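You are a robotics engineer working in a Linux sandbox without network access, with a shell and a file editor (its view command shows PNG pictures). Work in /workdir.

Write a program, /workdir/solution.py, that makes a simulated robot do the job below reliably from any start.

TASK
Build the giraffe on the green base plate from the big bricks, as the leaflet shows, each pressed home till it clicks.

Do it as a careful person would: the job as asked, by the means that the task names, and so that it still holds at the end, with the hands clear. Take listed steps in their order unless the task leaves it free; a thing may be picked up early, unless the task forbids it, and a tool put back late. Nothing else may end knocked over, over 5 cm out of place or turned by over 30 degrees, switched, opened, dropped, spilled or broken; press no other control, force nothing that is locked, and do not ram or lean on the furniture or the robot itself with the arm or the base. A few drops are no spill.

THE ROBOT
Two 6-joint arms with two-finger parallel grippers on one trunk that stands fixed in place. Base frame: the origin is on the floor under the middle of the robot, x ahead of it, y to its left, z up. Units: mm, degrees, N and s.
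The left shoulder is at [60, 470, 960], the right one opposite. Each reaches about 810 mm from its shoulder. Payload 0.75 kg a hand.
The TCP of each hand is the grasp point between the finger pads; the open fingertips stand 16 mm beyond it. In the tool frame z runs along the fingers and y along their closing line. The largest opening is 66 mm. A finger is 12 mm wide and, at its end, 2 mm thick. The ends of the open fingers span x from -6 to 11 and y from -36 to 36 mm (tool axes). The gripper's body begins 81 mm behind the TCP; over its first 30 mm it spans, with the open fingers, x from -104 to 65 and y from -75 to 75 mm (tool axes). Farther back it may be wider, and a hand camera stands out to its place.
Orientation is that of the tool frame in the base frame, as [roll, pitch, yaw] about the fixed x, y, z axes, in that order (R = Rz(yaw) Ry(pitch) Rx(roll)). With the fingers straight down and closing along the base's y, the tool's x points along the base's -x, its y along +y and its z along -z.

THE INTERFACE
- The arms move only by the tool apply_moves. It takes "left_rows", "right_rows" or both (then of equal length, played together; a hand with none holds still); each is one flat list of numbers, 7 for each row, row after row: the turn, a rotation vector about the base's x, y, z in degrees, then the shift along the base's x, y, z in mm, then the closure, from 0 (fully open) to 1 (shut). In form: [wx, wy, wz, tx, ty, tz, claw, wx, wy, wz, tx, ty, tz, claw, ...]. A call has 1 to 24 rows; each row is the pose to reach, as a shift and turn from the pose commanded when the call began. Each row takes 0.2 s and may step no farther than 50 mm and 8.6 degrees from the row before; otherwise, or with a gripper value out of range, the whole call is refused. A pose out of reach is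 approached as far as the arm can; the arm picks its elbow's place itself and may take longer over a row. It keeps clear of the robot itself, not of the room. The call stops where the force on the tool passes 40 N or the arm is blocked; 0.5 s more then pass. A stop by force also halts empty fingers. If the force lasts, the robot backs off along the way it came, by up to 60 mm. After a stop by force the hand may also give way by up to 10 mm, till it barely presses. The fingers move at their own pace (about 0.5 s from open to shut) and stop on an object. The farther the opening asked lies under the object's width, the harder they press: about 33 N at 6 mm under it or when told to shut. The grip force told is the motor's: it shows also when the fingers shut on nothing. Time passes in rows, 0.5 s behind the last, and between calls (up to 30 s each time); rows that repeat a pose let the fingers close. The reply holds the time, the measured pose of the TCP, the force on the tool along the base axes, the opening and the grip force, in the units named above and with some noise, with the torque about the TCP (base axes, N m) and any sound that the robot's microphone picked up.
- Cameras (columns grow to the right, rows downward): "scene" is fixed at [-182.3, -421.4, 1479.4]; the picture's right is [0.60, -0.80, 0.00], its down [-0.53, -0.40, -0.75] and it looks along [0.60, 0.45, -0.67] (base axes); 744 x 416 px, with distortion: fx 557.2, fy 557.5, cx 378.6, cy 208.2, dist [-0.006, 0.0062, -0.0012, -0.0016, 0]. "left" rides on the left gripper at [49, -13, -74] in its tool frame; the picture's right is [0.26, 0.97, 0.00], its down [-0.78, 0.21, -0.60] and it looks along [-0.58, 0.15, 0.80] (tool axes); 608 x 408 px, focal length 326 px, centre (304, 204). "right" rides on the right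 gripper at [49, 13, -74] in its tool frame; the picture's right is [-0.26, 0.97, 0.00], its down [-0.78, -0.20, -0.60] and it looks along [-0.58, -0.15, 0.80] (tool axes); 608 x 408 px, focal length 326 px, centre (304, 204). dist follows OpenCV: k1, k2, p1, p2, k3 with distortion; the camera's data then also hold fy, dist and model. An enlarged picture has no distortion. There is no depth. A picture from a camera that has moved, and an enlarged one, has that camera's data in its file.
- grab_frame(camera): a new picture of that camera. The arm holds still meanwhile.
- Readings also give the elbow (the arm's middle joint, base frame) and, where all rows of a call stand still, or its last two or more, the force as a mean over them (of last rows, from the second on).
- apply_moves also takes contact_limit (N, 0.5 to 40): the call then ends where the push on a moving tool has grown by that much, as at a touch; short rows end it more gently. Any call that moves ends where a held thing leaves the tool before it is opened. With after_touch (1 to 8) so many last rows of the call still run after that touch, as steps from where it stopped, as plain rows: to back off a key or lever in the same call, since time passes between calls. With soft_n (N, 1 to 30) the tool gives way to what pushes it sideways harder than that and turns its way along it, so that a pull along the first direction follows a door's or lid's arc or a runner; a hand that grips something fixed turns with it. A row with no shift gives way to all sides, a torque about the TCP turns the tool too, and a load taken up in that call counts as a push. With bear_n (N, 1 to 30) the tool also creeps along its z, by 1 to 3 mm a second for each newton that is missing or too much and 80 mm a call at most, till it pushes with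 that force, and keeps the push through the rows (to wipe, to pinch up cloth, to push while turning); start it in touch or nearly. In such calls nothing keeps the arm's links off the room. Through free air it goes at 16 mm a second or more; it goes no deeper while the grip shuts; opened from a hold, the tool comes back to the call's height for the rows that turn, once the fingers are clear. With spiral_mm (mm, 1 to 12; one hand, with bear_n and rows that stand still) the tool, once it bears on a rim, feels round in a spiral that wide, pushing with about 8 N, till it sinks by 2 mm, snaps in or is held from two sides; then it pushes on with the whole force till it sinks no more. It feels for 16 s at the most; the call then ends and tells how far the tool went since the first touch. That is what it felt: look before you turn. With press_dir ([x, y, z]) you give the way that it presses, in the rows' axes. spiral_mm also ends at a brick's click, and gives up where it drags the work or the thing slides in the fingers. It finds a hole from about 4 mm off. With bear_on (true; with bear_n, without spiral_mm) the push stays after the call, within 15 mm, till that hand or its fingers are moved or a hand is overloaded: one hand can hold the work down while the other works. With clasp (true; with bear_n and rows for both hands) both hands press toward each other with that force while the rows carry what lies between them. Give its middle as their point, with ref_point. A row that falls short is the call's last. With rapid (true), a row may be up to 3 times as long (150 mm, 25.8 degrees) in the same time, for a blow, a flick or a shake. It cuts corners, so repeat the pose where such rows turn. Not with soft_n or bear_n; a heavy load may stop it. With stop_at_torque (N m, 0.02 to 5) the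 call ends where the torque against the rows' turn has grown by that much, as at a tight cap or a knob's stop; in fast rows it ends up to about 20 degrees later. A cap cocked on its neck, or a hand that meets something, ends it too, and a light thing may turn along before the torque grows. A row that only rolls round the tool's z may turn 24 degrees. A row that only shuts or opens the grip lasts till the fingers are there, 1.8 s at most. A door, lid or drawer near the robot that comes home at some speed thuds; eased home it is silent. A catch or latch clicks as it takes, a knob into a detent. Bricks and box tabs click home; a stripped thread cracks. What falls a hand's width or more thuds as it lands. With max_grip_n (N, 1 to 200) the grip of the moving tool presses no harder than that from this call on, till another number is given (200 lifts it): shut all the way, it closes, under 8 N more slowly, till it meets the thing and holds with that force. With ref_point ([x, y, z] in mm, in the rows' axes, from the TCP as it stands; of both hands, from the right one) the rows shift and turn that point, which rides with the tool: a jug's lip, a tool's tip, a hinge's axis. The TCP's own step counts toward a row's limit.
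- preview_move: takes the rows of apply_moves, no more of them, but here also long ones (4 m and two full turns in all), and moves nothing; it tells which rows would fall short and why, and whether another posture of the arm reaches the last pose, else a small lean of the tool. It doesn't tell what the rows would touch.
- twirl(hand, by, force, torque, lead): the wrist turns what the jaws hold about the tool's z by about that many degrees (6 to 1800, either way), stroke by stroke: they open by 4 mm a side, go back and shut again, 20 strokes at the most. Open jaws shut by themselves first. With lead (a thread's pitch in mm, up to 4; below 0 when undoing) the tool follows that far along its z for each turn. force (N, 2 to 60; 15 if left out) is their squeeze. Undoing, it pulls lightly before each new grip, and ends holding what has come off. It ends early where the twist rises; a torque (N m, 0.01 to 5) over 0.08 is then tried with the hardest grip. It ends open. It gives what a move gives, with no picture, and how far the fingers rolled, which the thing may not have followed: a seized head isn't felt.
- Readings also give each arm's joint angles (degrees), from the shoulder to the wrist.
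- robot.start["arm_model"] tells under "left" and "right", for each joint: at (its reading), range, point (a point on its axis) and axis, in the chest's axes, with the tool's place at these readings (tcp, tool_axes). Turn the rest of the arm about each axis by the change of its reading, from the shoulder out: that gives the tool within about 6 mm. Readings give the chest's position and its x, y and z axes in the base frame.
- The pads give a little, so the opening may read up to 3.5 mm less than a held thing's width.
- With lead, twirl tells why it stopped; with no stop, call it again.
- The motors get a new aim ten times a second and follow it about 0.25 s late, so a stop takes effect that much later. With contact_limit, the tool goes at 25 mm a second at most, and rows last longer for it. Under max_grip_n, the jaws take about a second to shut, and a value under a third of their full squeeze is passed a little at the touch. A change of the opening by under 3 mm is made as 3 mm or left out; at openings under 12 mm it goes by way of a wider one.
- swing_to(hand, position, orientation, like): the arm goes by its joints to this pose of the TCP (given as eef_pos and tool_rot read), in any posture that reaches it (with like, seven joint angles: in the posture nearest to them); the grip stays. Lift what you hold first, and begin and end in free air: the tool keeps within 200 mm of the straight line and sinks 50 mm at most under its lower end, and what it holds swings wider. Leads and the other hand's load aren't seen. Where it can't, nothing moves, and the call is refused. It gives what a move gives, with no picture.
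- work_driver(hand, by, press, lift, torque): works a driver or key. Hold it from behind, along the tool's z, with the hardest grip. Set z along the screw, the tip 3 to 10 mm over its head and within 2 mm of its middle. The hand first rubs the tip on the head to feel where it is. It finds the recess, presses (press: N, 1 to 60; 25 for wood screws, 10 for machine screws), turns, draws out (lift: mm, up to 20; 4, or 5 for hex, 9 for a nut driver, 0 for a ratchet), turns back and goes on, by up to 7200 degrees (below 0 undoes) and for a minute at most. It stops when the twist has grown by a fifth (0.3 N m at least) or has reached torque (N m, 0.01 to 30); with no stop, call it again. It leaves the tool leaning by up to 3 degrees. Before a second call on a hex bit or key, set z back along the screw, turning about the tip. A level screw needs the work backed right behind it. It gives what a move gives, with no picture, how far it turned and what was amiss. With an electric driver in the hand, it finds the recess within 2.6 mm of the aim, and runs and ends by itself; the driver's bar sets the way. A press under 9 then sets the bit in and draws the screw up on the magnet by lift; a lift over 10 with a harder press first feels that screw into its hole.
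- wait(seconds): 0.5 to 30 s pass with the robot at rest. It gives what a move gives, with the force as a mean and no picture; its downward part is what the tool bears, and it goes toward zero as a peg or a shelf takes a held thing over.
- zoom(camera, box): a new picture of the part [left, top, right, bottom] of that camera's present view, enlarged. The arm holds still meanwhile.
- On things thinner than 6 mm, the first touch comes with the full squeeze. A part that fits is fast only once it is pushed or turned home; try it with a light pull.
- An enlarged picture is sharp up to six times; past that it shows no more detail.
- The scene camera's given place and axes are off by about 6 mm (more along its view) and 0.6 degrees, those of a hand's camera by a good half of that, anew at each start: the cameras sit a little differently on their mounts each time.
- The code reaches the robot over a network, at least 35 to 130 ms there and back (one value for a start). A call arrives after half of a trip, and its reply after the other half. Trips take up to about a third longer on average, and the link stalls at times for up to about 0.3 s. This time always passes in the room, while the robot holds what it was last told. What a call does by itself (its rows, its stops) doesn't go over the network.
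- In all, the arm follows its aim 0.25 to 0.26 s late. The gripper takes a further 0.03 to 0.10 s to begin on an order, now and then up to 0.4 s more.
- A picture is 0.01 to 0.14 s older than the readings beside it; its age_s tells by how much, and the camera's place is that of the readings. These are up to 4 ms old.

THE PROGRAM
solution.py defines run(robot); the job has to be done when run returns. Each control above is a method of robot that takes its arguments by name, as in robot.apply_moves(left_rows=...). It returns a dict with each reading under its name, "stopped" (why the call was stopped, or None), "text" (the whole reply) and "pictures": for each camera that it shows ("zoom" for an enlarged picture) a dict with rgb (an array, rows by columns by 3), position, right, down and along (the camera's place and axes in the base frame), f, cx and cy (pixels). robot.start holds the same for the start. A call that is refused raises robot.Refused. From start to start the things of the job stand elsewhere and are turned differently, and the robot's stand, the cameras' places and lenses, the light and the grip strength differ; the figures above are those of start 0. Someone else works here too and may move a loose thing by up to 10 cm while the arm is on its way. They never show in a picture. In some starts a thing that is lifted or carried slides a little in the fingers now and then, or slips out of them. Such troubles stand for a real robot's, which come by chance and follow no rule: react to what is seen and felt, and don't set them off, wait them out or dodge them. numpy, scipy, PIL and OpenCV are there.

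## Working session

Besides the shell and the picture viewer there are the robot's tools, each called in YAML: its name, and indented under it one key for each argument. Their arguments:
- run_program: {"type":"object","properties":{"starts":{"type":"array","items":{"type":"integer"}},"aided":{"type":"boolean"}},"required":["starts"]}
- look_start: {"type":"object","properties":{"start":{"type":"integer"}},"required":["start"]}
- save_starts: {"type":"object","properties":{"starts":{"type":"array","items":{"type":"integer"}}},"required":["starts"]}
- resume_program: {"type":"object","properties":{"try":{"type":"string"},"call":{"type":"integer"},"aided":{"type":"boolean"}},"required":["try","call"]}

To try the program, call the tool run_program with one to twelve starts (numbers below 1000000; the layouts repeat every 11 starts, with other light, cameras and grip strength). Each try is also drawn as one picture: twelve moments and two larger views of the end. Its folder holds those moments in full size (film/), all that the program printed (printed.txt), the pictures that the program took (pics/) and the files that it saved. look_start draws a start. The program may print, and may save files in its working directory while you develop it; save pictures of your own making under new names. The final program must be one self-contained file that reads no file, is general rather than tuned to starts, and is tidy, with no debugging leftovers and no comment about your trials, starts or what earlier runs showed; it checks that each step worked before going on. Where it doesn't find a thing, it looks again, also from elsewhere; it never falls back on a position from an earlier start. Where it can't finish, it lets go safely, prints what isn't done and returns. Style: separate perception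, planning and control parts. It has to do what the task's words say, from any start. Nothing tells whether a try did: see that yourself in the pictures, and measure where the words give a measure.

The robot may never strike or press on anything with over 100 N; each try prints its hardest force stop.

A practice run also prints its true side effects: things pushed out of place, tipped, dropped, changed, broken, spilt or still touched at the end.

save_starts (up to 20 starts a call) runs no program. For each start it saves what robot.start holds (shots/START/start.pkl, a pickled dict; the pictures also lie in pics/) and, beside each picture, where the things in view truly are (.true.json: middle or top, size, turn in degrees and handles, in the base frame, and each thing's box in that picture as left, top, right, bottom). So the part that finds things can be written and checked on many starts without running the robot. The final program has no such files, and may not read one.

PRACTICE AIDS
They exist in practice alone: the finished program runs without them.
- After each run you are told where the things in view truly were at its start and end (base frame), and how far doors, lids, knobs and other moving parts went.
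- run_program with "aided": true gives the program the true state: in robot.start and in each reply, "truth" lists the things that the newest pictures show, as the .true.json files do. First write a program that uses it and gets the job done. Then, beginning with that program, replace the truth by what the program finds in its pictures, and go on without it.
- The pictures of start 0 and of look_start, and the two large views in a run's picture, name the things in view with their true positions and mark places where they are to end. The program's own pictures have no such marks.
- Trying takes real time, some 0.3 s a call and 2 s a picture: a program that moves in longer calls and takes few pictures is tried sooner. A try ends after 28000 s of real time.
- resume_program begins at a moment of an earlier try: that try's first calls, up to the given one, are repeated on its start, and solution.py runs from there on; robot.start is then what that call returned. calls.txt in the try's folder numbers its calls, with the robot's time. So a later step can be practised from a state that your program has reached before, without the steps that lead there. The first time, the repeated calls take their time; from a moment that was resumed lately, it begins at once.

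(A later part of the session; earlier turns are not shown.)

```bash
cd /workdir && cat src/j_plan.py
```

```text
# ---------------------------------------------------------------- planning: grasps, places and ways

OPENING = 66.0
FINGER_PLAY = 14.0
TALLEST_THING = 240.0
SAFE_OVERHANG = 52.0
LEANS = (0, 15, 24, 32, 40)
BOX_TURNS = Rotation.create_group("O").as_matrix().round()
HOVER = 45.0
SHOULDER_LIMIT = 66.0
GRIP_HEIGHT = 8.0
STRAIGHTEST_ELBOW = 22.0
STRAIGHTEST_WRIST = 15.0

Grasp = collections.namedtuple("Grasp", "cost hand turn hold key")
Seating = collections.namedtuple("Seating", "cost turn key")
Rake = collections.namedtuple("Rake", "hand touch shift")


@functools.lru_cache(None)
def hand_points(hand, gap):
    """Points on the outside of a gripper in its tool's frame: fingers, rail, cameras and wrist."""
    points = []
    for back in (0, 6, 12, 20, 30, 42, 56, 70):
        xs = np.linspace(max(-0.9 - 0.35 * back, -22), min(9 + 0.2 * back, 24), 3)
        ys = gap / 2 + np.array([0, 2 + min(0.445 * back, 26)])
        points += itertools.product(xs, [*ys, *-ys], [TIP_DEPTH - back])
    side = -13 if hand == "left" else 13
    points += itertools.product((-28, 3, 34), np.linspace(-75, 75, 9), (-75, -105))
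    points += itertools.product((42, 62), (side - 11, side + 11), (-64, -86))
    points += itertools.product(np.linspace(-104, -44, 4), (-26, 0, 26), (-81, -111, -140))
    points += itertools.product((-35, 0, 35), (-35, 0, 35), (-130, -160, -190, -220))
    return np.array(points, float)


def upright_tool(shape, turn=0.0):
    """The tool's pose in a part's frame when it holds the part from straight above."""
    return level(0, 0, TIP_DEPTH + (GRIP_HEIGHT if shape.height == BRICK_HEIGHT else 1.5)) @ pointing_down(turn)


def open_gap(shape, hold):
    """The fingers' opening with which a part is taken or let go."""
    return shape.size[np.abs(hold[1, :3]).argmax()] + FINGER_PLAY


@functools.lru_cache(None)
def holds(shape, box, leans):
    """The ways for the fingers to lie on a part whose upright axes are BOX_TURNS[box]: (turn, lean, pose in the tool)."""
    R, found = BOX_TURNS[box], []
    height, standing = np.abs(R[:, 2]) @ shape.size, R[2, 2] > 0
    core = (np.array([7.0, 0.0, 4.0]) - shape.middle) @ R * (shape.sloped and not standing)
    for turn, lean in itertools.product((0, 90, 180, 270), leans):
        tool, along = pointing_down(turn, lean), towards(turn)
        lowest = carry(tool, [(9, 0, TIP_DEPTH), (-0.9, 0, TIP_DEPTH)])[:, 2].min()
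        tips = 1.5 if height < BRICK_HEIGHT else max(4.0 if lean else GRIP_HEIGHT, height - 24)
        pad = carry(tool, (PAD_MIDDLE, 0, TIP_DEPTH - 5))
        tool[:3, 3] = along * ((core - pad) @ along) + [0, 0, tips - lowest - height / 2]
        hold = inverse(frame(R, shape.middle) @ tool)
        if open_gap(shape, hold) <= OPENING and not (shape.sloped and abs(hold[1, 0]) > 0.5 and not R[1, 2]):
            found.append((turn, lean, hold))
    return found


def releases(hand, shape, hold):
    """The poses over a level frame on the table in which a held part can be let go, each with a cost, best first.
    If it cannot be set down upright, it is tipped as far as can be and left to fall on its nearest face."""
    points = hand_points(hand, round(open_gap(shape, hold)))
    margins, points, found = np.where(points[:, 2] < -10, 9.0, 0.5), carry(inverse(hold), points), []
    ups = [pointing_down(0, lean)[2, :3] @ rotation([roll, 0, 0]) @ hold[:3, :3]
           for lean in range(-40, 73, 8) for roll in (0, -25, 25, -45, 45, -62, 62)]
    for up in [np.array([0.0, 0.0, 1.0])] + ups:
        rest, (face, doubt) = lying(shape, turning(up, (0, 0, 1)), np.zeros(3), 0.0), shape.face_toward(-up)
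        drop, lean = excess((margins - carry(rest, points)[:, 2]).max(), 0), arc(-hold[2, :3] @ up)
        if drop < 25 and lean < 76:
            cost = 2 * arc(-face[2]) + 100 * doubt ** 2 + 0.3 * arc(-face @ up) + 3 * drop + 0.5 * lean + 30 * abs(hold[1, :3] @ up)
            found.append((cost, raised(rest, drop)))
        if up[2] == 1 and drop < 6 and lean < 50:
            break
    return sorted(found, key=lambda entry: entry[0])


class Planner:
    """Decides which hand takes what, how, and by which way. Nothing is known of the room beside the parts, so the
    grippers are kept as far as can be over the ground between the parts."""

    def __init__(self, site):
        self.site, self.world, self.chains = site, site.world, site.world.chains
        self.failures, self.shift_plan, self.tried_places = collections.Counter(), None, []

    def joints(self, hand, T, reserve=0.0):
        """The joints' readings at a true pose, or None if it is not well within reach."""
        chain = self.chains[hand]
        q = chain.solve(T)
        if q is None:
            return None
        q = q - self.world.offsets(hand)
        inside = (q > chain.limits[:, 0] + 8).all() and (q < chain.limits[:, 1] - [8, 0, 8, 8, 8, 8]).all()
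        return q if inside and q[4] > STRAIGHTEST_WRIST and q[1] < SHOULDER_LIMIT - reserve and q[2] > STRAIGHTEST_ELBOW + reserve else None

    def bearing(self, hand, place):
        return heading(place - self.chains[hand].shoulder)

    def overhang(self, points):
        """How far the points that are low enough to meet something lie outside the known ground."""
        low = points[points[:, 2] < self.world.table + TALLEST_THING]
        return self.site.beyond(low) if len(low) else 0.0

    def risk(self, hand, T, gap, solids, least=1.5):
        """A cost for the gripper's standing at a pose, or None where it would touch something."""
        own = hand_points(hand, round(gap))
        points = carry(T, own)
        room = clearance(points, solids)
        if room < least or (points[:, 2] < self.world.table + np.where(own[:, 2] < -10, 6, 0)).any():
            return None
        return 8 * excess(8, room) + 2 * excess(self.overhang(points), SAFE_OVERHANG)

    def can_come(self, hand, T, gap, solids):
        """Whether a hand can come to a pose along its fingers and leave it upward."""
        return (self.joints(hand, raised(T, HOVER)) is not None and (T[2, 2] < -0.99 or self.joints(
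            hand, backed(T, HOVER)) is not None and self.risk(hand, backed(T, HOVER), gap, solids) is not None))

    def grasps(self, hand, shape, pose, solids, upright=False, reserve=0.0):
        """The ways for a hand to take a part; upright ones only if it is to be built in."""
        if norm(pose[:2, 3] - self.chains[hand].shoulder[:2]) > (610 if upright else 730):
            return
        box = int(np.argmax(BOX_TURNS[:, :, 2] @ pose[2, :3] + 0.001 * BOX_TURNS.trace(axis1=1, axis2=2)))
        for turn, lean, hold in holds(shape, box, (0,) if upright else LEANS if tilt_of(pose) < 5 else range(-40, 41, 10)):
            T, gap = pose @ inverse(hold), open_gap(shape, hold)
            if upright and turn % 180 and shape.period > 90 or self.joints(hand, T, reserve) is None:
                continue
            risk = self.risk(hand, T, gap, solids, 1.5 + 1.6 * reserve)
            if risk is not None and self.can_come(hand, T, gap, solids):
                key = (hand, shape, *np.round(T[:2, 3] / 15), round(T[0, 0]), round(T[1, 0]), lean)
                yield Grasp(risk + 180 - tilt_of(T) + 10 * (gap > 50) + 60 * self.failures[key], hand, turn, hold, key)

    def all_grasps(self, shape, pose, solids, reserve=0.0):
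        return [grasp for hand in self.chains for grasp in self.grasps(hand, shape, pose, solids, reserve=reserve)]

    def seating(self, hand, step, hold, base, reserve=0.0):
        """The best way of pressing a held part onto its place, or None. An overhang toward the camera would hide the place."""
        earlier = LEAFLET[:[other is step for other in LEAFLET].index(True)]
        solids = [(BASE, base)] + [(other.shape, base @ other.slot) for other in earlier]
        found = []
        for turn in np.arange(0, 360, step.shape.period):
            T = base @ step.slot @ level(0, 0, 0, turn) @ inverse(hold)
            q = self.joints(hand, T, reserve)
            if q is None or tilt_of(T) < 168 or self.joints(hand, raised(T, 28)) is None:
                continue
            risk = self.risk(hand, T, open_gap(step.shape, hold), solids, 0.3)
            if risk is not None and (step.shape.period == 90 or abs(hold[1, 1]) > 0.8):
                camera_side = base[:3, :2].T @ T[:3, 0]
                key, hiding = (hand, len(earlier), *camera_side.round()), excess(-np.mean(step.spots, 0)[0] * camera_side[0], 0)
                cost = risk + 0.05 * abs(q[5]) + 2 * excess(35, q[2]) + 5 * hiding + 60 * self.failures[key]
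                found.append(Seating(cost, turn, key))
        return min(found, default=None)

    def builders(self, step, base, reserve=1.8):
        """The (hand, turn) of the upright grasps with which a step's place can be reached."""
        turns = np.arange(0, step.shape.period, 180)
        ways = [(hand, turn) for hand in self.chains for turn in turns
                if self.seating(hand, step, inverse(upright_tool(step.shape, turn)), base, reserve)]
        return [(hand, turn + more) for hand, turn in ways for more in np.arange(0, 360, step.shape.period)]

    def finished(self, base, count=len(LEAFLET)):
        """The solids that the steps still to come, up to a count, will add."""
        return [(step.shape, base @ step.slot) for step in LEAFLET[len(self.site.built):count]]

    def direct_grasps(self, shape, pose, solids, builders, reserve=0.0):
        return [grasp for hand in dict(builders) for grasp in self.grasps(hand, shape, pose, solids, True, reserve)
                if (hand, grasp.turn) in builders]

    def moves_needed(self, shape, pose, solids, builders, reserve=0.0):
        """How often a part at a pose has to be set down before it can be built in (3: no hand can take it), and a cost."""
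        for count in range(3):
            hands = [hand for hand in self.chains if (hand in dict(builders)) == (count == 1)]
            grasps = ([grasp for hand in hands for grasp in self.grasps(hand, shape, pose, solids, reserve=reserve)] if count
                      else self.direct_grasps(shape, pose, solids, builders, reserve))
            if grasps:
                return count, min(grasp.cost for grasp in grasps)
        return 3, 0.0

    def free_places(self, shape, start, solids, builders):
        """Points of the table where there is room for a part, with a cost each, best first."""
        ground = self.site.footprints
        front = np.c_[np.full(len(ground), ground[:, 0].min()), ground[:, 1].clip(None, ground[:, 1].max() - 120)]
        ground = cv2.convexHull(np.vstack([ground, front]).astype(np.float32))[:, 0].astype(float)
        grid = np.array(list(itertools.product(*(np.arange(low, high, 12.0) for low, high in zip(ground.min(0), ground.max(0))))))
        grid = np.c_[grid, np.full(len(grid), self.world.table)][outside(ground, grid) < -18]
        room = np.min([s.distance(carry(inverse(T), grid + [0, 0, 2])) for s, T in solids], 0) - shape.half[1]
        reach = np.min([np.linalg.norm((grid - self.chains[h].shoulder)[:, :2], axis=1) for h in dict(builders) or self.chains], 0)
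        cost = 0.15 * np.linalg.norm(grid - start, axis=1) + 3 * (35 - room).clip(0) + 2 * (reach - 565).clip(0)
        cost += sum(100 * (np.linalg.norm((grid - place)[:, :2], axis=1) < 18) for place in self.tried_places)
        return [(cost[i], grid[i]) for i in np.argsort(cost) if room[i] > 14]

    def resting_place(self, hand, shape, hold, rest, places, solids, builders, worst):
        """The cost and pose for letting a part go where it then needs the fewest moves, worst at the most."""
        tool, gap, best = rest @ inverse(hold), open_gap(shape, hold), (math.inf, None)
        span = 600 + 200 * math.sin(math.radians(tilt_of(tool)))
        for cost, place in [entry for entry in places if norm((entry[1] - self.chains[hand].shoulder)[:2]) < span][:250]:
            if cost > best[0]:
                break
            for swing in (0, -30, 30, -60, 60, -90, 90, -135, 135, 180):
                pose = level(*place, self.bearing(hand, place) + swing - heading(tool[:3, 2] - tool[:3, 0]))
                T = pose @ tool
                risk = None if self.joints(hand, T, 0.5) is None else self.risk(hand, T, gap, solids, 4.0)
                if (risk is None or cost + 0.5 * risk > best[0] or not self.can_come(hand, T, gap, solids)
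                        or clearance(carry(pose @ rest, shape.points[::6]), solids) < 12):
                    continue
                moves, effort = self.moves_needed(shape, pose, solids, builders)
                total = cost + 0.5 * risk + 0.5 * effort + 400 * moves + 0.1 * abs(swing)
                if moves <= worst and total < best[0]:
                    total += 150 * (self.moves_needed(shape, pose, solids, builders, 1.5)[0] > moves)
                    best = min(best, (total, pose @ rest), key=lambda entry: entry[0])
        return best

    def putting(self, hand, shape, hold, start, solids, builders, worst=3):
        """The cost and pose for putting a held part back on the table, the best of a few ways to let it go."""
        places, found = self.free_places(shape, start, solids, builders), []
        for cost, rest in releases(hand, shape, hold)[:12]:
            more, pose = self.resting_place(hand, shape, hold, rest, places, solids, builders, worst)
            found += [(cost + more, pose)] * (pose is not None)
            if len(found) == 4:
                break
        return min(found, key=lambda entry: entry[0], default=(math.inf, None))

    def moving_grasp(self, part, solids, builders, worst):
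        """The grasp by which a part on the table comes to a place that leaves the fewest moves, or None."""
        pose, shape = self.world.pose(part), part.shape
        grasps = sorted(self.all_grasps(shape, pose, self.site.solids(but=part)), key=lambda grasp: grasp.cost)

        def cost(grasp, allowed):
            return grasp.cost + self.putting(grasp.hand, shape, grasp.hold, pose[:3, 3], solids + [(shape, pose)], builders, allowed)[0]

        if part.fallen is None:
            return next((grasp for allowed in range(worst + 1) for grasp in grasps if cost(grasp, allowed) < math.inf), None)
        grasps.sort(key=lambda grasp: grasp.cost + min([math.inf] + [c for c, _ in releases(grasp.hand, shape, grasp.hold)]))
        costs = [(cost(grasp, 3), grasp) for grasp in grasps[:5]]
        return min((entry for entry in costs if entry[0] < math.inf), key=lambda entry: entry[0], default=(0, None))[1]

    def gets_shut_in(self, part):
        """Whether no hand can take a part once the next one is built in, so that it had better be moved now."""
        site, pose = self.site, self.world.pose(part)
        next_one = self.finished(self.world.pose(site.base), len(site.built) + 1)

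        def is_free(solids):
            return any(any(self.grasps(hand, part.shape, pose, solids, reserve=0.5)) for hand in self.chains)

        return not is_free(site.solids(but=part) + next_one) and (
            is_free(site.solids(but=part)) or not is_free(site.solids_of(site.base) + next_one))

    def stance(self, step, hand, tool):
        """A hand and its pose over a step's place, as near as can be to the hand and the tool's pose given."""
        place = self.world.pose(self.site.base) @ step.slot
        poses = [(other, place @ upright_tool(step.shape, turn)) for other in self.chains for turn in (0, 90, 180, 270)]
        poses = [(other, T) for other, T in poses if self.joints(other, T) is not None
                 and self.joints(other, raised(T, 28)) is not None and (step.shape.period == 90 or abs(T[:3, 0] @ place[:3, 0]) > 0.9)]
        return min(poses, key=lambda entry: 200 * (entry[0] != hand) + norm(difference(entry[1], tool)[3:]), default=None)

    def base_shift(self):
        """The least shift of the base plate that brings all places within reach, with the parts in its way."""
        base, steps = self.world.pose(self.site.base), LEAFLET[len(self.site.built):]
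        if all(self.builders(step, base, 1.8 if self.site.built else 4.0) for step in steps):
            return np.zeros(3), []
        if self.shift_plan and norm(difference(base, self.shift_plan[0])) < 5:
            return self.shift_plan[1], self.in_way(self.shift_plan[1])
        best = math.inf, np.zeros(3)
        for hand, swing in itertools.product(self.chains, (0, -25, 25, -50, 50)):
            for length in np.arange(8, min(best[0], 260), 8):
                shift = -length * towards(self.bearing(hand, base[:3, 3]) + swing)
                goal = shifted(base, shift)
                if all(self.builders(step, goal, 5.5) for step in steps):
                    cost = length + 25 * len(self.in_way(shift)) + 3 * excess(self.overhang(carry(goal, BASE.foot)), 25)
                    best = min(best, (cost, shift), key=lambda entry: entry[0])
                    break
        self.shift_plan = base, best[1]
        return best[1], self.in_way(best[1])

    def in_way(self, shift):
        return [part for part in self.site.loose
                if clearance(carry(self.world.pose(part), part.shape.foot) + [0, 0, 2], self.swept(shift)) < 7]

    def swept(self, shift):
        base = self.world.pose(self.site.base)
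        return [(BASE, shifted(base, share * shift)) for share in (0.33, 0.67, 1.0)]

    def pulls(self, part):
        """The shifts by which a brick can be drawn over free table toward a shoulder, with a cost each."""
        pose, shape, solids = self.world.pose(part), part.shape, self.site.solids(but=part)
        points, later = carry(pose, shape.points[::6]), solids + self.finished(self.world.pose(self.site.base))
        room = min(3.0, clearance(points, solids) - 1)
        for hand, swing, length in itertools.product(self.chains, (0, -35, 35, -70, 70), (30, 55, 80)):
            pull = -length * towards(self.bearing(hand, pose[:3, 3]) + swing)
            way = np.vstack([points + share * pull for share in (0.25, 0.5, 0.75, 1.0)])
            if clearance(way, solids) > room and self.site.beyond(way) < max(10, self.site.beyond(points)):
                shut_in = not self.all_grasps(shape, shifted(pose, pull), later, 2.0)
                yield 0.5 * length + 0.3 * abs(swing) + 200 * shut_in, pull

    def rake(self, part, shift=None):
        """How shut fingertips on its top can draw a part over the table: by a shift, or else to where it can be taken."""
        pose, shape, best = self.world.pose(part), part.shape, (math.inf, None)
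        lanes = itertools.product((-48, -16, 16, 48), (-32, 32)) if shape is BASE else [(6 * shape.sloped, 0)]
        spots = [carry(pose, (x, y, shape.height)) for x, y in lanes]
        if tilt_of(pose) > 5:
            spots = [np.append(carry(pose, shape.middle)[:2], carry(pose, shape.corners)[:, 2].max())]
        loose = self.site.solids(but=part)
        solids, pulls = loose + self.site.solids_of(part)[1:], list(self.pulls(part)) if shift is None else [(0.0, shift)]
        for spot, hand, lean, swing in itertools.product(spots, self.chains, (*LEANS, 46), (0, -35, 35)):
            tool = pointing_down(self.bearing(hand, spot) + swing, lean)
            tool[:3, 3] = spot - carry(tool, (PAD_MIDDLE + 2.5 * (lean > 0), 0, TIP_DEPTH))
            tool[2, 3] += spot[2] - carry(tool, (9, 0, TIP_DEPTH))[2]
            risk = None if any(self.joints(hand, raised(tool, z)) is None for z in (-3, 30)) else self.risk(hand, tool, 0, solids, 5.0)
            for cost, pull in pulls if risk is not None else ():
                cost += risk + lean + 0.2 * abs(swing) + 0.5 * abs(np.cross(spot - pose[:3, 3], pull)[2]) / norm(pull)
                if cost < best[0] and self.joints(hand, shifted(tool, pull)) is not None and all(
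                        self.risk(hand, shifted(tool, share * pull), 0, loose, 4.0) is not None for share in (0.33, 0.67, 1.0)):
                    best = cost, Rake(hand, tool, pull)
        return best[1]

    def viewpoint(self, hand, place, height, swing=0.0):
        """A safe pose, about this high over the table, that shows a place of the table clear of the fingers."""
        mount = self.world.mount(hand)
        ray = mount[:3, :3] @ [0.0, -0.33, 1.0]
        for lean, yaw in itertools.product((0, 15, 30, 42), (swing, swing + self.bearing(hand, place))):
            T = pointing_down(yaw, lean)
            eye, down = carry(T, mount[:3, 3]), T[:3, :3] @ ray
            T[:3, 3] = np.append(place[:2], self.world.table) - eye + down * (height + eye[2]) / down[2]
            if self.joints(hand, T, 2.0) is not None and self.risk(hand, T, OPENING, self.site.solids(), 20.0) == 0:
                return T
        return None

    def route(self, hand, start, goal, gap):
        """Joint angles to pass from one pose to another, as low as is clear of everything."""
        chain, offsets, load, solids = self.chains[hand], self.world.offsets(hand), self.site.load, self.site.solids()
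        points = hand_points(hand, round(gap))
        if load and load.hand == hand:
            points = np.vstack([points, carry(load.hold, load.shape.foot), carry(load.hold, load.shape.corners)])
        ends = [carry(T, points) for T in (start, goal)]
        room = min(15.0, *(clearance(end, solids) - 1 for end in ends))
        floor = min(self.world.table + 25, *(end[:, 2].min() - 1 for end in ends))
        overhang = max(SAFE_OVERHANG, *map(self.overhang, ends)) + 3
        middle = self.site.footprints.mean(0) if len(self.site.footprints) else goal[:2, 3]
        lowest, best = min(start[2, 3], goal[2, 3]), (math.inf, None)
        for lift, inward in itertools.product((0, 20, 45, 75, 110, 150, 200, 260), (0, 50, 100)):
            if lift + inward > best[0]:
                continue
            first, last = (raised(T, max(0, lowest + lift - T[2, 3])) for T in (start, goal))
            vias = [first, last]
            if inward:
                vias[1:1] = [shifted(T, inward * towards(heading(middle - T[:2, 3]))) for T in (first, last)]
            way = [chain.solve(T) for T in (start, *vias, goal)]
            if any(q is None or q[2] < STRAIGHTEST_ELBOW - 8 or q[1] > SHOULDER_LIMIT + 2 for q in way[1:-1]):
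                continue
            passed = [carry(chain.forward(a + share * (b - a)), points) for a, b in zip(way, way[1:])
                      for share in np.linspace(0, 1, 2 + int(np.abs(b - a) @ [0.5, 0.5, 0.4, 0.2, 0.2, 0.1]))]
            passed = np.vstack(passed)
            cost = (lift + inward + 60 * (excess(room, clearance(passed, solids)) + excess(floor, passed[:, 2].min()))
                    + 15 * excess(self.overhang(passed), overhang))
            best = min(best, (cost, [q - offsets for q in way[1:]]), key=lambda entry: entry[0])
        log("  route", hand, best[0] // 1)  #dbg
        return best[1]
```

```bash
cd /workdir && cat src/a_geom.py src/f_kin.py src/g_map.py; cat make.py exp.py dbg.py ed.py show.sh
```

```text
# ---------------------------------------------------------------- geometry

def frame(R=None, p=None):
    T = np.eye(4)
    if R is not None:
        T[:3, :3] = R
    if p is not None:
        T[:3, 3] = p
    return T


def inverse(T):
    return frame(T[:3, :3].T, -T[:3, :3].T @ T[:3, 3])


def rotation(vector):
    return Rotation.from_rotvec(vector, degrees=True).as_matrix()


def rotvec(R):
    return Rotation.from_matrix(R).as_rotvec(degrees=True)


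def level(x, y, z, yaw=0.0):
    """An upright frame at a place, turned about the vertical."""
    return frame(rotation([0, 0, yaw]), [x, y, z])


def turning(start, end):
    """The least turn that takes one direction to another."""
    return Rotation.align_vectors([end], [start])[0].as_matrix()


def carry(T, points):
    return np.asarray(points, float) @ T[:3, :3].T + T[:3, 3]


def nudge(T, step):
    """Shift a frame by step[:3] and turn it about its own origin by step[3:]."""
    return frame(rotation(step[3:]) @ T[:3, :3], T[:3, 3] + step[:3])


def shifted(T, shift):
    return frame(T[:3, :3], T[:3, 3] + shift)


def raised(T, height):
    return shifted(T, [0, 0, height])


def backed(T, length):
    """A pose of the tool drawn back along its fingers."""
    return shifted(T, -length * T[:3, 2])


def pointing_down(yaw, lean=0.0):
    """The tool's turn for fingers that point down, leaning toward the heading yaw, which its camera also faces."""
    return frame(rotation([0, 0, yaw]) @ rotation([0, 180 - lean, 0]))


def difference(A, B):
    """The step that takes frame B to frame A."""
    return np.concatenate([A[:3, 3] - B[:3, 3], rotvec(A[:3, :3] @ B[:3, :3].T)])


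def wrap(angle, period=360.0):
    return (angle + period / 2) % period - period / 2


def heading(vector):
    return math.degrees(math.atan2(vector[1], vector[0]))


def towards(angle):
    return np.array([math.cos(math.radians(angle)), math.sin(math.radians(angle)), 0.0])


def arc(cosine):
    return math.degrees(math.acos(np.clip(cosine, -1, 1)))


def tilt_of(T):
    return arc(T[2, 2])


def excess(value, limit):
    return max(0.0, value - limit)


def norm(vector):
    return float(np.linalg.norm(vector))

# ---------------------------------------------------------------- planning: the arms' kinematics

class Chain:
    """Kinematics of one arm's six joints, from the model that the robot gives."""

    def __init__(self, start, hand):
        model = start["arm_model"][hand]
        chest = frame(np.array(start["chest axes"], float).T, start["chest position"])
        self.used = [i for i, axis in enumerate(model["axis"]) if norm(axis) > 0.5]
        self.rest = np.array(model["at"], float)[self.used]
        self.limits = np.array(model["range"], float)[self.used]
        self.points = carry(chest, np.array(model["point"])[self.used])
        axes = np.array(model["axis"], float)[self.used] @ chest[:3, :3].T
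        self.axes = axes / np.linalg.norm(axes, axis=1, keepdims=True)
        u, _, vt = np.linalg.svd(np.array(model["tool_axes"], float).T)
        self.tool = chest @ frame(u @ vt, model["tcp"])
        self.shoulder, elbow, wrist = self.points[1], self.points[2], self.points[4]
        self.upper, self.fore = norm(elbow - self.shoulder), norm(wrist - elbow)
        self.hand = norm(self.tool[:3, 3] - wrist)
        self.rest_bearing = heading(wrist - self.shoulder)
        self.rest_slopes = self._slopes(wrist)

    def _slopes(self, wrist):
        """Angles of upper arm and forearm from the vertical, elbow up, or None out of reach."""
        line = wrist - self.shoulder
        span = norm(line)
        if not abs(self.upper - self.fore) + 50 < span < self.upper + self.fore - 0.5:
            return None
        slope = math.atan2(norm(line[:2]), line[2])
        lift = math.acos((self.upper ** 2 + span ** 2 - self.fore ** 2) / (2 * self.upper * span))
        drop = math.acos((self.fore ** 2 + span ** 2 - self.upper ** 2) / (2 * self.fore * span))
        return np.degrees([slope - lift, slope + drop])

    def links(self, q):
        """The motion of each link from the model's posture."""
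        turns = Rotation.from_rotvec(self.axes * (q - self.rest)[:, None], degrees=True).as_matrix()
        T, out = np.eye(4), []
        for R, point in zip(turns, self.points):
            T = T @ frame(R, point - R @ point)
            out.append(T)
        return out

    def forward(self, q):
        return self.links(q)[-1] @ self.tool

    def jacobian(self, q):
        """Shift (mm) and turn (degrees) of the TCP for one degree of each joint."""
        links = self.links(q)
        tcp = (links[-1] @ self.tool)[:3, 3]
        axes = np.array([T[:3, :3] @ axis for T, axis in zip(links, self.axes)])
        points = np.array([carry(T, point) for T, point in zip(links, self.points)])
        return np.vstack([np.radians(np.cross(axes, tcp - points)).T, axes.T])

    def refine(self, q, T, rounds=3, damping=1e-6):
        for _ in range(rounds):
            J = self.jacobian(q)
            q = q + np.linalg.solve(J.T @ J + damping * np.eye(6), J.T @ difference(T, self.forward(q)))
        return q

    def solve(self, T):
        """Joint angles for a pose of the TCP (elbow up, wrist bent down), or None."""
        wrist = T[:3, 3] - self.hand * T[:3, 2]
        slopes = self._slopes(wrist)
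        if slopes is None:
            return None
        q = self.rest.copy()
        q[0] += self.axes[0, 2] * wrap(heading(wrist - self.shoulder) - self.rest_bearing)
        upper, fore = slopes - self.rest_slopes
        q[1:3] += upper, fore - upper
        R = self.links(q)[2][:3, :3]
        roll, bend = R @ self.axes[3], R @ self.axes[4]
        rest_z, z = R @ self.tool[:3, 2], T[:3, 2]
        outward = roll * np.sign(self.axes[3] @ (self.points[4] - self.points[2]))
        normal = np.cross(outward, z)
        q[3] += math.degrees(math.atan2(np.cross(bend, normal) @ roll, bend @ normal))
        q[4] += arc(outward @ z) - arc(outward @ rest_z)
        x = self.forward(q)[:3, 0]
        spin = math.degrees(math.atan2(np.cross(x, T[:3, 0]) @ z, x @ T[:3, 0]))
        q[5] = wrap(q[5] + spin * np.sign(self.axes[5] @ self.tool[:3, 2]))
        return q

def tool_pose(readings, hand):
    turn = Rotation.from_euler("xyz", readings[hand + "_tool_rot"], degrees=True)
    return frame(turn.as_matrix(), readings[hand + "_eef_pos"])


# ---------------------------------------------------------------- perception: the map

TABLE_GUESS = 750.0
JOINT_DOUBT = np.array([1.0, 1.0, 1.5, 3.0, 3.0, 4.0])
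JOINT_DRIFT = np.array([0.04, 0.04, 0.05, 0.1, 0.1, 0.1])
MOUNT_DOUBT = np.array([0.7, 0.7, 1.0, 0.3, 0.3, 0.3])


class Map:
    """A Kalman filter over the table's height, the arms' reading errors and the places of the parts."""

    def __init__(self, chains, mounts):
        self.chains, self.mounts = chains, dict(mounts)
        self.mean, self.spread, self.slots = np.zeros(0), np.zeros((0, 0)), {}
        self.reset("table", [TABLE_GUESS], [40.0])
        for hand in chains:
            self.reset(hand, np.zeros(12), np.concatenate([JOINT_DOUBT, MOUNT_DOUBT]))

    def reset(self, key, values, doubts):
        """Set some entries anew, free of all the others."""
        if key not in self.slots:
            self.slots[key] = len(self.mean) + np.arange(len(values))
            self.mean, self.spread = np.pad(self.mean, (0, len(values))), np.pad(self.spread, (0, len(values)))
        slot = self.slots[key]
        self.spread[slot, :] = self.spread[:, slot] = 0
        self.mean[slot], self.spread[slot, slot] = values, np.square(doubts)

    def loosen(self, key, doubts):
        slot = self.slots[key][:len(doubts)]
        self.spread[slot, slot] += np.square(doubts)

    def put(self, part, pose, doubts=(40.0, 40.0, 30.0)):
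        self.reset(part, [pose[0, 3], pose[1, 3], heading(pose[:, 0])], doubts)

    @property
    def table(self):
        return self.mean[0]

    @property
    def table_doubt(self):
        return math.sqrt(self.spread[0, 0])

    def offsets(self, hand):
        """What has to be added to the joints' readings."""
        return self.mean[self.slots[hand][:6]]

    def mount(self, hand):
        return nudge(self.mounts[hand], self.mean[self.slots[hand][6:]])

    def camera(self, hand, joints):
        return self.chains[hand].forward(joints + self.offsets(hand)) @ self.mount(hand)

    def pose(self, part):
        x, y, yaw = self.mean[self.slots[part]]
        return level(x, y, self.table, yaw) if part.fallen is None else part.fallen

    def weigh(self, hand, joints, part, fit):
        """What a part's pose as fitted in a hand camera's picture would change, and how surprising it is."""
        slot = np.concatenate([self.slots["table"], self.slots[hand], self.slots[part]])

        def predict(x):
            camera = self.chains[hand].forward(joints + x[1:7]) @ nudge(self.mounts[hand], x[7:13])
            return inverse(camera) @ level(x[13], x[14], x[0], x[15])

        turn = heading((inverse(predict(self.mean[slot])) @ fit.pose)[:, 0])
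        seen = fit.pose @ level(0, 0, 0, wrap(turn, part.period) - turn)
        noise = 6 * np.linalg.inv(fit.information) + np.diag(np.repeat([0.4, 0.15], 3) ** 2)
        change = np.zeros(len(self.mean))
        for _ in range(2):
            x = (self.mean + change)[slot]
            expected = predict(x)
            jacobian = np.zeros((6, len(self.mean)))
            jacobian[:, slot] = np.array([difference(predict(x + 0.1 * e), expected) for e in np.eye(16)]).T / 0.1
            miss = difference(seen, expected) + jacobian @ change
            total = jacobian @ self.spread @ jacobian.T + noise
            surprise = math.sqrt(miss @ np.linalg.solve(total, miss) / 6)
            total += noise * max(0.0, surprise ** 2 / 2 - 1)
            gain = np.linalg.solve(total, jacobian @ self.spread).T
            change = gain @ miss
        self.miss = miss  #dbg
        return surprise, change, gain @ total @ gain.T

    def observe(self, hand, joints, part, fit, limit):
        """Take in a fitted pose unless it is more surprising than the limit."""
        surprise, change, certainty = self.weigh(hand, joints, part, fit)
        self.surprise = surprise  #dbg
        if surprise < limit:
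            self.mean, self.spread = self.mean + change, self.spread - certainty
        return surprise < limit

import glob,sys,re
def source(debug):
    parts=[open(f).read().strip('\n') for f in ['/workdir/src/_head.py']+sorted(glob.glob('/workdir/src/[a-z]_*.py'))]
    s='\n\n\n'.join(parts)+'\n'
    if debug: return s+'\n\n'+open('/workdir/dbg.py').read()
    return ''.join(l for l in s.splitlines(True) if not l.rstrip().endswith('#dbg'))
if __name__=='__main__': open('/workdir/solution.py','w').write(source('final' not in sys.argv))
import sys,make
open('/workdir/solution.py','w').write(make.source(True)+'\n'+open(sys.argv[1]).read())
# development hooks, appended to the program for practice runs only
import sys as _sys, pickle as _pickle, atexit as _atexit, time as _time, os as _os
np.set_printoptions(linewidth=200,suppress=True,precision=2)
_D={'log':[],'n':0,'truth':{},'out':None,'t':0,'pic':0}
def log(*a):
    if _D['out']: print(f"[{len(_D['log'])}]",*a,file=_D['out'],flush=True)
_print=print
def print(*a,**k):
    _print(*a,**k)
    if not k: log('PRINT',*a)
def shape_of(name):
    if 'base' in name: return BASE
    if 'building' in name: return CAP
    if 'sloped' in name: return RUMP
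    if 'six' in name: return BODY
    if 'three' in name: return HEAD
    if 'brick' in name: return {'b':BROWN,'y':YELLOW,'o':ORANGE}[name[0]]
def begin(robot):
    _D['out']=open('out.txt','w'); _D['t']=_time.time(); record('start',{},robot.start); _D['log'].clear(); _D['start']={k:v for k,v in robot.start.items()}
    _atexit.register(end)
def end():
    log('real time',round(_time.time()-_D['t']),'cpu',round(_time.process_time())); _pickle.dump((_D['start'],_D['log']),open('log.pkl','wb'))
def record(name,kw,r):
    _D['log'].append((name,kw,{k:v for k,v in r.items() if k!='pictures'}))
    if r.get('truth') and r.get('pictures'): _D['truth']=r['truth']
    if name in('apply_moves','swing_to'):
        ex=[l for l in r['text'].split('\n') if not l.startswith(('left','right','t:','chest','stops so far'))]
        if ex or r['stopped']: log('   !!',r['stopped'],ex)
def truth(shape,pose):
    L=[t for t in _D['truth'] if shape_of(t['name']) is shape]
    if not L: return ''
    t=min(L,key=lambda t:norm(pose[:2,3]-t['centre'][:2]))
    return f"err {pose[:2,3]-t['centre'][:2]} {wrap(heading(pose[:,0])-t['yaw']-180*shape.sloped,shape.period):.1f}"
def draw(view,model,pose,img=None,col=(255,0,255),others=()):
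    img=view.rgb.copy() if img is None else img
    if pose is None: return img
    idx=model.visible(view,pose,others)
    for u,v in view.project(carry(pose,model.points[idx])): img[int(round(v)),int(round(u))]=col
    return img
def dump(shot,items,tag=''):
    if not _D['out']: return
    img=shot.view.rgb.copy()
    for m,P,o in items: img=draw(shot.view,m,P,img,others=o)
    _os.makedirs('v',exist_ok=True); cv2.imwrite(f"v/{len(_D['log']):04d}{tag}.jpg",img[...,::-1],[cv2.IMWRITE_JPEG_QUALITY,90])
def sub(f,a,b):
    p='/workdir/src/'+f; s=open(p).read(); assert s.count(a)>=1,(f,a); open(p,'w').write(s.replace(a,b))
def between(f,a,b,new):
    p='/workdir/src/'+f; s=open(p).read(); i=s.index(a); j=s.index(b,i) if b else len(s); open(p,'w').write(s[:i]+new+s[j:])
#!/bin/bash
# short digest of a try's log
grep -v "examine\|route\|entered\|offset?\|in hand\|  base 0\|   at \|  gap\|push\|grasp miss" $1/out.txt | cut -c1-${2:-130}
```

```bash
cd /workdir && ls runs | grep 023 | head -20; grep -n "out of reach" -B28 runs/023_start36/out.txt | cut -c1-170 | tail -50
```

```text
023_start33
023_start34
023_start35
023_start36
023_start37
023_start38
023_start39
023_start40
023_start41
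023_start42
023_start43
397-[296]   off [-0.02 -0.04 -0.01  0.53  0.   -0.03]
398-[300]   offset? 24 [0.67 0.68 0.69] 0.0
399-[300]   base 0.80 s 0.4 [413.93  44.62  76.59]
400-[300]   inspect 0.86 [ 0.09 -0.06 -0.02] 0.14
401-[300] BUILT yellow 2x6 brick 1
402-[300] PICK orange sloped brick right [323.31 -88.7 ] cost 17 lean 0 
403-[300]   route left 0.0
404-[301]   route right 120.0
405-[304]   offset? 2 [0.83 0.84] 0.0
406-[304]   tracked orange sloped brick True 0.86 0.8 [324.14 -88.75  90.18] err [ 0.14 -3.75] 0.2
407-[307]   grasp miss [ 0.52  1.02  0.21  0.3  -0.06 -0.04]
408-[308]   gap 30.4 32.6
409-[310]   in hand 0.87 [ 4.43 -0.18 23.42] moved [-0.13 -0.21 -0.68 -0.49  0.28 -0.16]
410-[310] SEAT orange sloped brick right 0.0
411-[310]   route right 45.0
412-[312]   in hand 0.80 [ 4.45 -0.2  23.44] moved [ 0.02 -0.02  0.02  0.08  0.01  0.12]
413-[312]   offset? 16 [0.69 0.7  0.72] 0.0
414-[312]   base 0.81 s 0.6 [414.98  45.83  76.58]
415-[312]   off [-2.41  1.34 20.2  -0.32  0.29  0.04]
416-[313]    at [ 1.02  1.98  1.31  0.08 -0.32 -0.03] landing [0.82 1.69]
417-[314]    at [ 0.04 -1.98 -0.09 -0.75  0.19 -0.15] landing [ 0.04 -1.98]
418-[315]    at [ 0.5  -0.25 -0.5  -0.16  0.19 -0.22] landing [ 0.5  -0.25]
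419-[316]    at [ 0.14 -1.14 -0.47 -0.36  0.33 -0.24] landing [ 0.14 -1.14]
420-[317]    landed [ 0.6  -0.48 -0.71  0.02  0.15 -0.28] [3.5, 4.9, 9.5]
421-[318]   in hand 0.76 [ 4.49 -0.28 23.18] moved [ 0.04 -0.08 -0.26  0.17 -0.63  0.07]
422-[318]   offset? 18 [0.69 0.71 0.71] 0.0
423-[318]   base 0.82 s 0.5 [416.11  47.02  76.78]
424-[318]   off [-1.53 -0.04  4.26 -0.13 -0.64 -0.53]
425:[318] PRINT Step 6: a pose is out of reach; trying again.
```

```bash
cd /workdir && grep -n "lies oddly" -B24 runs/023_start33/out.txt | cut -c1-170 | tail -40; grep -n "SEARCH" -A4 runs/023_start33/out.txt | cut -c1-170 | head -70
```

```text
219-[150] BUILT brown 2x2 brick 1
220-[150] PICK brown 2x2 brick right [428.71 -47.65] cost 0 lean 0 
221-[150]   route left 0.0
222-[151]   route right 20.0
223-[153]   offset? 4 [0.53 0.58 0.74] 0.0
224-[153]   tracked brown 2x2 brick True 0.75 0.5 [428.89 -47.63  65.38] err [-0.11  0.37] 0.4
225-[153]   route right 0.0
226-[155]   offset? 4 [0.66 0.68 0.72] 0.0
227-[155]   tracked brown 2x2 brick True 0.75 0.4 [428.79 -47.83  65.27] err [-0.21  0.17] 0.3
228-[159]   grasp miss [ 1.08 -0.52 -0.14 -0.12 -0.15 -0.07]
229-[160]   gap 30.3 32.8
230-[162]   in hand 0.85 [ 3.08  0.01 23.89] moved [-0.59 -0.03  0.14 -0.09 -0.3  -0.02]
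231-[162] SEAT brown 2x2 brick right 90.0
232-[162]   route right 0.0
233-[164]   in hand 0.69 [ 3.13  0.19 23.88] moved [ 0.05  0.18 -0.   -0.5   0.23 -0.04]
234-[164]   offset? 18 [0.66 0.69 0.7 ] 0.0
235-[164]   base 0.73 s 0.5 [291.51   5.07  -9.18]
236-[164]   off [ 6.07  2.07 28.47  0.38 -0.47  0.12]
237-[165]    at [ 3.52 -0.35  3.82  0.33 -0.04 -0.27] landing [ 2.77 -1.69]
238-[166]    at [ 1.02 -0.32  2.14  0.37  0.61 -0.47] landing [ 0.6  -1.07]
239-[167]    at [0.03 0.32 2.19 0.53 0.84 0.01] landing [-0.4  -0.45]
240-[168]    at [ 0.32  0.93  1.48  0.77  0.77 -0.01] landing [0.03 0.4 ]
241-[169]    at [0.32 0.72 1.18 0.74 0.8  0.03] landing [0.08 0.3 ]
242-[170]    landed [ 0.15 -0.77 -0.3   0.31  0.84  0.13] [-3.2, -3.9, 4.4]
243:[171] PRINT Step 2: the brown 2x2 brick lies oddly in the fingers; trying again.
97:[75] SEARCH ['green base plate'] right [518.13 -36.83 726.62]
98-[75]   route right 0.0
99-[78]   offset? 5 [0.79 0.81 0.84] 0.0
100-[78]   tracked yellow 2x3 brick True 0.87 0.4 [428.43  22.51  11.37] err [ 9.43 -8.49] -1.6
101-[79]   offset? 4 [0.68 0.71 0.72] 0.0
--
107:[81] SEARCH ['green base plate'] right [438.13 -36.83 726.62]
108-[81]   route right 0.0
109-[84]   tracked yellow 2x2 brick False 0.22 0.4 [297.21 116.03 -31.26] err [4.21 5.03] 0.7
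110-[85]   offset? 6 [0.77 0.81 0.82] 0.0
111-[85]   tracked yellow 2x3 brick True 0.81 0.3 [428.66  22.72  11.33] err [ 9.66 -8.28] -1.7
--
123:[91] SEARCH ['green base plate'] right [598.13 -36.83 726.62]
124-[91]   route right 0.0
125-[94]   tracked orange 2x2 brick False 0.39 0.4 [414.61 159.16  25.37] err [3.61 7.16] 0.4
126-[95]   offset? 4 [0.78 0.78 0.79] 0.0
127-[95]   tracked yellow 2x2 brick True 0.77 0.5 [519.4  -54.14   6.67] err [ 7.4  -9.14] -1.3
--
132:[97] SEARCH ['green base plate'] left [518.13  83.17 726.62]
133-[97]   route right 0.0
134-[98]   route left 0.0
135-[101]   offset? 10 [0.82 0.82 0.85] 0.0
136-[101]   tracked yellow 2x6 brick True 0.86 0.4 [509.22 263.9   76.38] err [3.22 7.9 ] 0.4
--
145:[106] SEARCH ['green base plate'] right [ 518.13 -156.83  726.62]
146-[106]   route left 0.0
147-[107]   route right 0.0
148-[110]   offset? 4 [0.85 0.86 0.88] 0.0
149-[110]   tracked yellow 2x2 brick True 0.87 0.2 [ 491.31 -197.33   54.38] err [0.31 0.67] 0.4
--
152:[111] SEARCH ['green base plate'] right [518.13 -36.83 726.62]
153-[111]   route right 0.0
154-[114]   offset? 4 [0.74 0.77 0.78] 0.0
155-[114]   tracked brown 2x2 brick True 0.83 0.5 [428.15 -47.52  65.51] err [-0.85  0.48] 0.5
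156-[115]   offset? 6 [0.81 0.83 0.84] 0.0
--
160:[116] SEARCH ['green base plate'] right [518.13 -36.83 726.62]
161:[116] SEARCH ['green base plate'] left [329.9  23.5   0. ]
162-[116]   route right 0.0
163-[117]   route left 0.0
164-[120]   offset? 4 [0.78 0.78 0.8 ] 0.0
165-[120]   tracked brown 2x2 plate True 0.84 0.3 [252.5  266.62  -9.43] err [-0.5   1.62] -0.4
--
602:[449] SEARCH ['brown 2x2 plate'] left [253.53 266.27 727.83]
603-[449]   route left 50.0
604-[453] examine brown [261. 266.] [('x2 plate', 0.86, 1.12), ('x2 brick', 0.69, 0.68)]
605-[453]   offset? 4 [0.71 0.75 0.76] 0.0
606-[453]   entered brown 2x2 plate 0.5 [254.98 265.11  -9.16] err [1.98 0.11] -0.2 
```

```bash
cd /workdir && sed -n 1,98p runs/023_start33/out.txt | cut -c1-170 | grep -v "route\|offset?" ; sed -n 161,185p runs/023_start33/out.txt | cut -c1-170; ls runs/023_start33/v | tr '\n' ' ' | cut -c1-900
```

```text
[14] mount left 4 [ 51.02 -15.93 -78.28]
[17] examine yellow [372. 203.] [('x6 brick', 0.9, 1.16), ('x2 brick', 0.08, -inf), ('x3 brick', 0.1, -inf)]
[17]   entered yellow 2x6 brick 0.5 [504.54 266.01  76.99] err [-1.46 10.01] 1.0 
[18] examine yellow [298. 115.] [('x2 brick', 0.9, 1.14), ('x6 brick', 0.67, 0.82), ('x3 brick', 0.6, -inf)]
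[18]   entered yellow 2x2 brick 0.9 [295.63 117.86 -30.92] err [2.63 6.86] 1.1 
[19] examine orange [422. 162.] [('x2 brick', 0.9, 1.17), ('ed brick', 0.68, 0.95)]
[19]   entered orange 2x2 brick 0.3 [412.59 161.93  25.72] err [1.59 9.93] 0.7 
[20] examine brown [256. 284.] [('x2 plate', 0.83, 1.1), ('x2 brick', 0.54, -inf)]
[20]   entered brown 2x2 plate 0.4 [252.51 271.45  -8.03] err [-0.49  6.45] 1.0 
[21] examine brown [419. 284.] [('x2 brick', 0.83, 1.1), ('x2 plate', 0.73, 0.7)]
[21]   entered brown 2x2 brick 0.3 [408.45 277.26  37.71] err [-0.55 10.26] 1.7 
[24]   tracked yellow 2x6 brick True 0.85 0.4 [508.8  263.52  76.22] err [2.8  7.52] 0.2
[25]   tracked orange 2x2 brick True 0.87 0.5 [414.48 158.66  25.09] err [3.48 6.66] 0.1
[26]   tracked brown 2x2 brick True 0.82 0.3 [411.5  274.13  36.81] err [2.5  7.13] 0.8
[27] examine yellow [413.  45.] [('x3 brick', 0.88, 1.15), ('x2 brick', 0.2, -inf), ('x6 brick', 0.12, -inf)]
[27]   entered yellow 2x3 brick 0.5 [423.67  37.23  13.29] err [4.67 6.23] 0.3 
[28] examine orange [660. 163.] [('ed brick', 0.24, -inf)]
[28] examine brown [337. 239.] [('x2 brick', 0.07, -inf), ('x2 plate', 0.06, -inf)]
[29] examine brown [452. -68.] [('x2 brick', 0.81, 1.08), ('x2 plate', 0.7, 0.62)]
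[29]   entered brown 2x2 brick 0.4 [433.89 -40.86 -24.17] err [4.89 7.14] 0.8 
[32]   tracked yellow 2x6 brick True 0.87 0.3 [509.09 263.83  76.41] err [3.09 7.83] 0.4
[33]   tracked brown 2x2 brick True 0.84 0.4 [411.17 274.59  37.12] err [2.17 7.59] 1.1
[34] examine yellow [525. -47.] [('x2 brick', 0.88, 1.15), ('x6 brick', 0.64, 0.83), ('x3 brick', 0.52, -inf)]
[34]   entered yellow 2x2 brick 0.4 [518.17 -36.82   8.56] err [6.17 8.18] 0.6 
[35] examine orange [788.  59.] [('x2 brick', 0.51, -inf), ('ed brick', 0.4, -inf)]
[35] examine brown [433. 260.] [('x2 brick', 0.0, -inf), ('x2 plate', 0.0, -inf)]
[36] examine brown [640. 323.] [('x2 plate', 0.17, -inf)]
[39]   tracked yellow 2x6 brick True 0.86 0.2 [509.18 263.71  76.41] err [3.18 7.71] 0.4
[40] examine green [656. -27.] [('se plate', 0.14, -inf)]
[41] examine orange [633.  21.] [('ed brick', 0.22, -inf)]
[42] examine brown [479. 356.] [('x2 brick', 0.08, -inf), ('x2 plate', 0.0, -inf)]
[43] examine brown [635. -39.] [('x2 plate', 0.19, -inf)]
[52] mount right 4 [ 53.4   11.84 -75.89]
[55]   tracked yellow 2x2 brick False 0.18 0.2 [518.13 -36.83   8.56] err [6.13 8.17] 0.6
[55] gone yellow 2x2 brick [518.13 -36.83]
[56] examine yellow [529. -59.] [('x2 brick', 0.86, 1.11), ('x6 brick', 0.63, 0.79), ('x3 brick', 0.6, -inf)]
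[56]   entered yellow 2x2 brick 0.3 [518.92 -71.78   3.3 ] err [  6.92 -26.78] -4.7 
[57] examine yellow [ 507. -229.] [('x2 brick', 0.89, 1.14), ('x3 brick', 0.6, -inf)]
[57]   entered yellow 2x2 brick 0.3 [ 487.37 -222.03   49.64] err [ -3.63 -24.03] -4.4 
[58] examine orange [ 294. -109.] [('ed brick', 0.82, 1.08), ('x2 brick', 0.55, -inf)]
[58]   entered orange sloped brick 0.6 [ 292.44 -110.79  107.07] err [ 6.44 -7.79] -4.9 
[59] examine orange [ 321. -184.] [('x2 brick', 0.82, 1.08), ('ed brick', 0.66, 0.93)]
[59]   entered orange 2x2 brick 0.3 [ 313.72 -179.52   64.3 ] err [ 1.72 -9.52] -4.7 
[62]   tracked yellow 2x3 brick False 0.2 0.3 [424.33  37.39  13.51] err [5.33 6.39] 0.5
[63]   tracked brown 2x2 brick False 0.0 0.3 [434.83 -40.76 -23.95] err [5.83 7.24] 1.1
[64]   tracked yellow 2x2 brick True 0.86 0.6 [518.4  -57.36   6.37] err [  6.4  -12.36] -1.6
[65]   tracked yellow 2x2 brick True 0.87 0.3 [ 494.71 -209.24   52.85] err [  3.71 -11.24] -1.1
[66] examine yellow [423.  16.] [('x3 brick', 0.88, 1.15), ('x2 brick', 0.44, -inf), ('x6 brick', 0.5, -inf)]
[66]   entered yellow 2x3 brick 0.2 [427.87  20.86  11.02] err [  8.87 -10.14] -2.0 
[67] examine brown [451. -48.] [('x2 brick', 0.77, 1.02), ('x2 plate', 0.64, 0.56)]
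[67]   entered brown 2x2 brick 0.1 [435.49 -58.2   63.71] err [  6.49 -10.2 ] -1.3 
[70]   tracked yellow 2x2 brick True 0.84 0.6 [518.34 -54.89   6.83] err [ 6.34 -9.89] -1.2
[71]   tracked yellow 2x2 brick True 0.87 0.2 [ 495.87 -207.59   53.29] err [ 4.87 -9.59] -0.7
[74] examine orange [636.  39.] [('ed brick', 0.18, -inf)]
[75] examine brown [629.  -9.] [('x2 plate', 0.1, -inf)]
[75] SEARCH ['green base plate'] right [518.13 -36.83 726.62]
[116] SEARCH ['green base plate'] left [329.9  23.5   0. ]
[116]   route right 0.0
[117]   route left 0.0
[120]   offset? 4 [0.78 0.78 0.8 ] 0.0
[120]   tracked brown 2x2 plate True 0.84 0.3 [252.5  266.62  -9.43] err [-0.5   1.62] -0.4
[121]   offset? 2 [0.88 0.89] 0.0
[121]   tracked orange sloped brick True 0.91 0.4 [ 285.71 -102.52  111.73] err [-0.29  0.48] -0.3
[122]   offset? 4 [0.84 0.86 0.87] 0.0
[122]   tracked orange 2x2 brick True 0.89 0.4 [ 312.42 -169.84   69.08] err [0.42 0.16] 0.1
[123]   offset? 4 [0.84 0.85 0.85] 0.0
[123]   tracked yellow 2x2 brick True 0.87 0.4 [292.57 112.02  57.83] err [-0.43  1.02] -0.2
[124]   offset? 4 [0.84 0.84 0.88] 0.0
[124]   tracked orange 2x2 brick True 0.9 0.4 [410.59 153.29  24.69] err [-0.41  1.29] -0.3
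[125]   offset? 4 [0.76 0.77 0.78] 0.0
[125]   tracked brown 2x2 brick True 0.83 0.6 [428.75 -47.36  65.45] err [-0.25  0.64] 0.4
[126]   offset? 6 [0.86 0.87 0.88] 0.0
[126]   tracked yellow 2x3 brick True 0.9 0.3 [419.    31.41  12.54] err [0.   0.41] -0.5
[127]   offset? 4 [0.83 0.83 0.85] 0.0
[127]   tracked yellow 2x2 brick True 0.89 0.6 [511.65 -44.16   7.72] err [-0.35  0.84] -0.3
[128] examine green [292.   4.] [('se plate', 0.78, 1.04)]
[128]   offset? 43 [0.65 0.65 0.66] 0.0
[128]   entered green base plate 0.8 [291.26   4.6   -9.21] err [0.26 0.6 ] -0.2 
[128] table 726.4583182547459 [('left', array([ 1.08,  0.6 , -0.26, -3.21, -0.5 ,  0.04])), ('right', array([ 1.14,  0.5 , -0.22, -2.43, -0.64, -3.87]))] Counter()
[128] PICK brown 2x2 brick left [409.13 268.31] cost 0 lean 0 
[128]   route left 0.0
0017.jpg 0018.jpg 0019.jpg 0020.jpg 0021.jpg 0024.jpg 0025.jpg 0026.jpg 0027.jpg 0028.jpg 0029.jpg 0032.jpg 0033.jpg 0034.jpg 0035.jpg 0036.jpg 0039.jpg 0040.jpg 0041.jpg 0042.jpg 0043.jpg 0055.jpg 0056.jpg 0057.jpg 0058.jpg 0059.jpg 0062.jpg 0063.jpg 0064.jpg 0065.jpg 0066.jpg 0067.jpg 0070.jpg 0071.jpg 0074.jpg 0075.jpg 0078.jpg 0079.jpg 0080.jpg 0081.jpg 0084.jpg 0085.jpg 0086.jpg 0087.jpg 0088.jpg 0089.jpg 0090.jpg 0091.jpg 0094.jpg 0095.jpg 0096.jpg 0097.jpg 0101.jpg 0102.jpg 0103.jpg 0104.jpg 0105.jpg 0106.jpg 0110.jpg 0111.jpg 0114.jpg 0115.jpg 0116.jpg 0120.jpg 0121.jpg 0122.jpg 0123.jpg 0124.jpg 0125.jpg 0126.jpg 0127.jpg 0128.jpg 0130.jpg 0132.jpg 0139.jpg 0143.jpg 0150.jpg 0153.jpg 0155.jpg 0164.jpg 0171hand.jpg 0183.jpg 0190.jpg 0196.jpg 0203.jpg 0206.jpg 0208.jpg 0216.jpg 0226.jpg 0233.jpg 0237.jpg 0244.jpg 0251.jpg 0261.jpg 0264.jpg 0266.jpg 0273.jpg 0280.jpg 0282.jpg 0292.
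```

View /workdir/runs/023_start33/v/0171hand.jpg

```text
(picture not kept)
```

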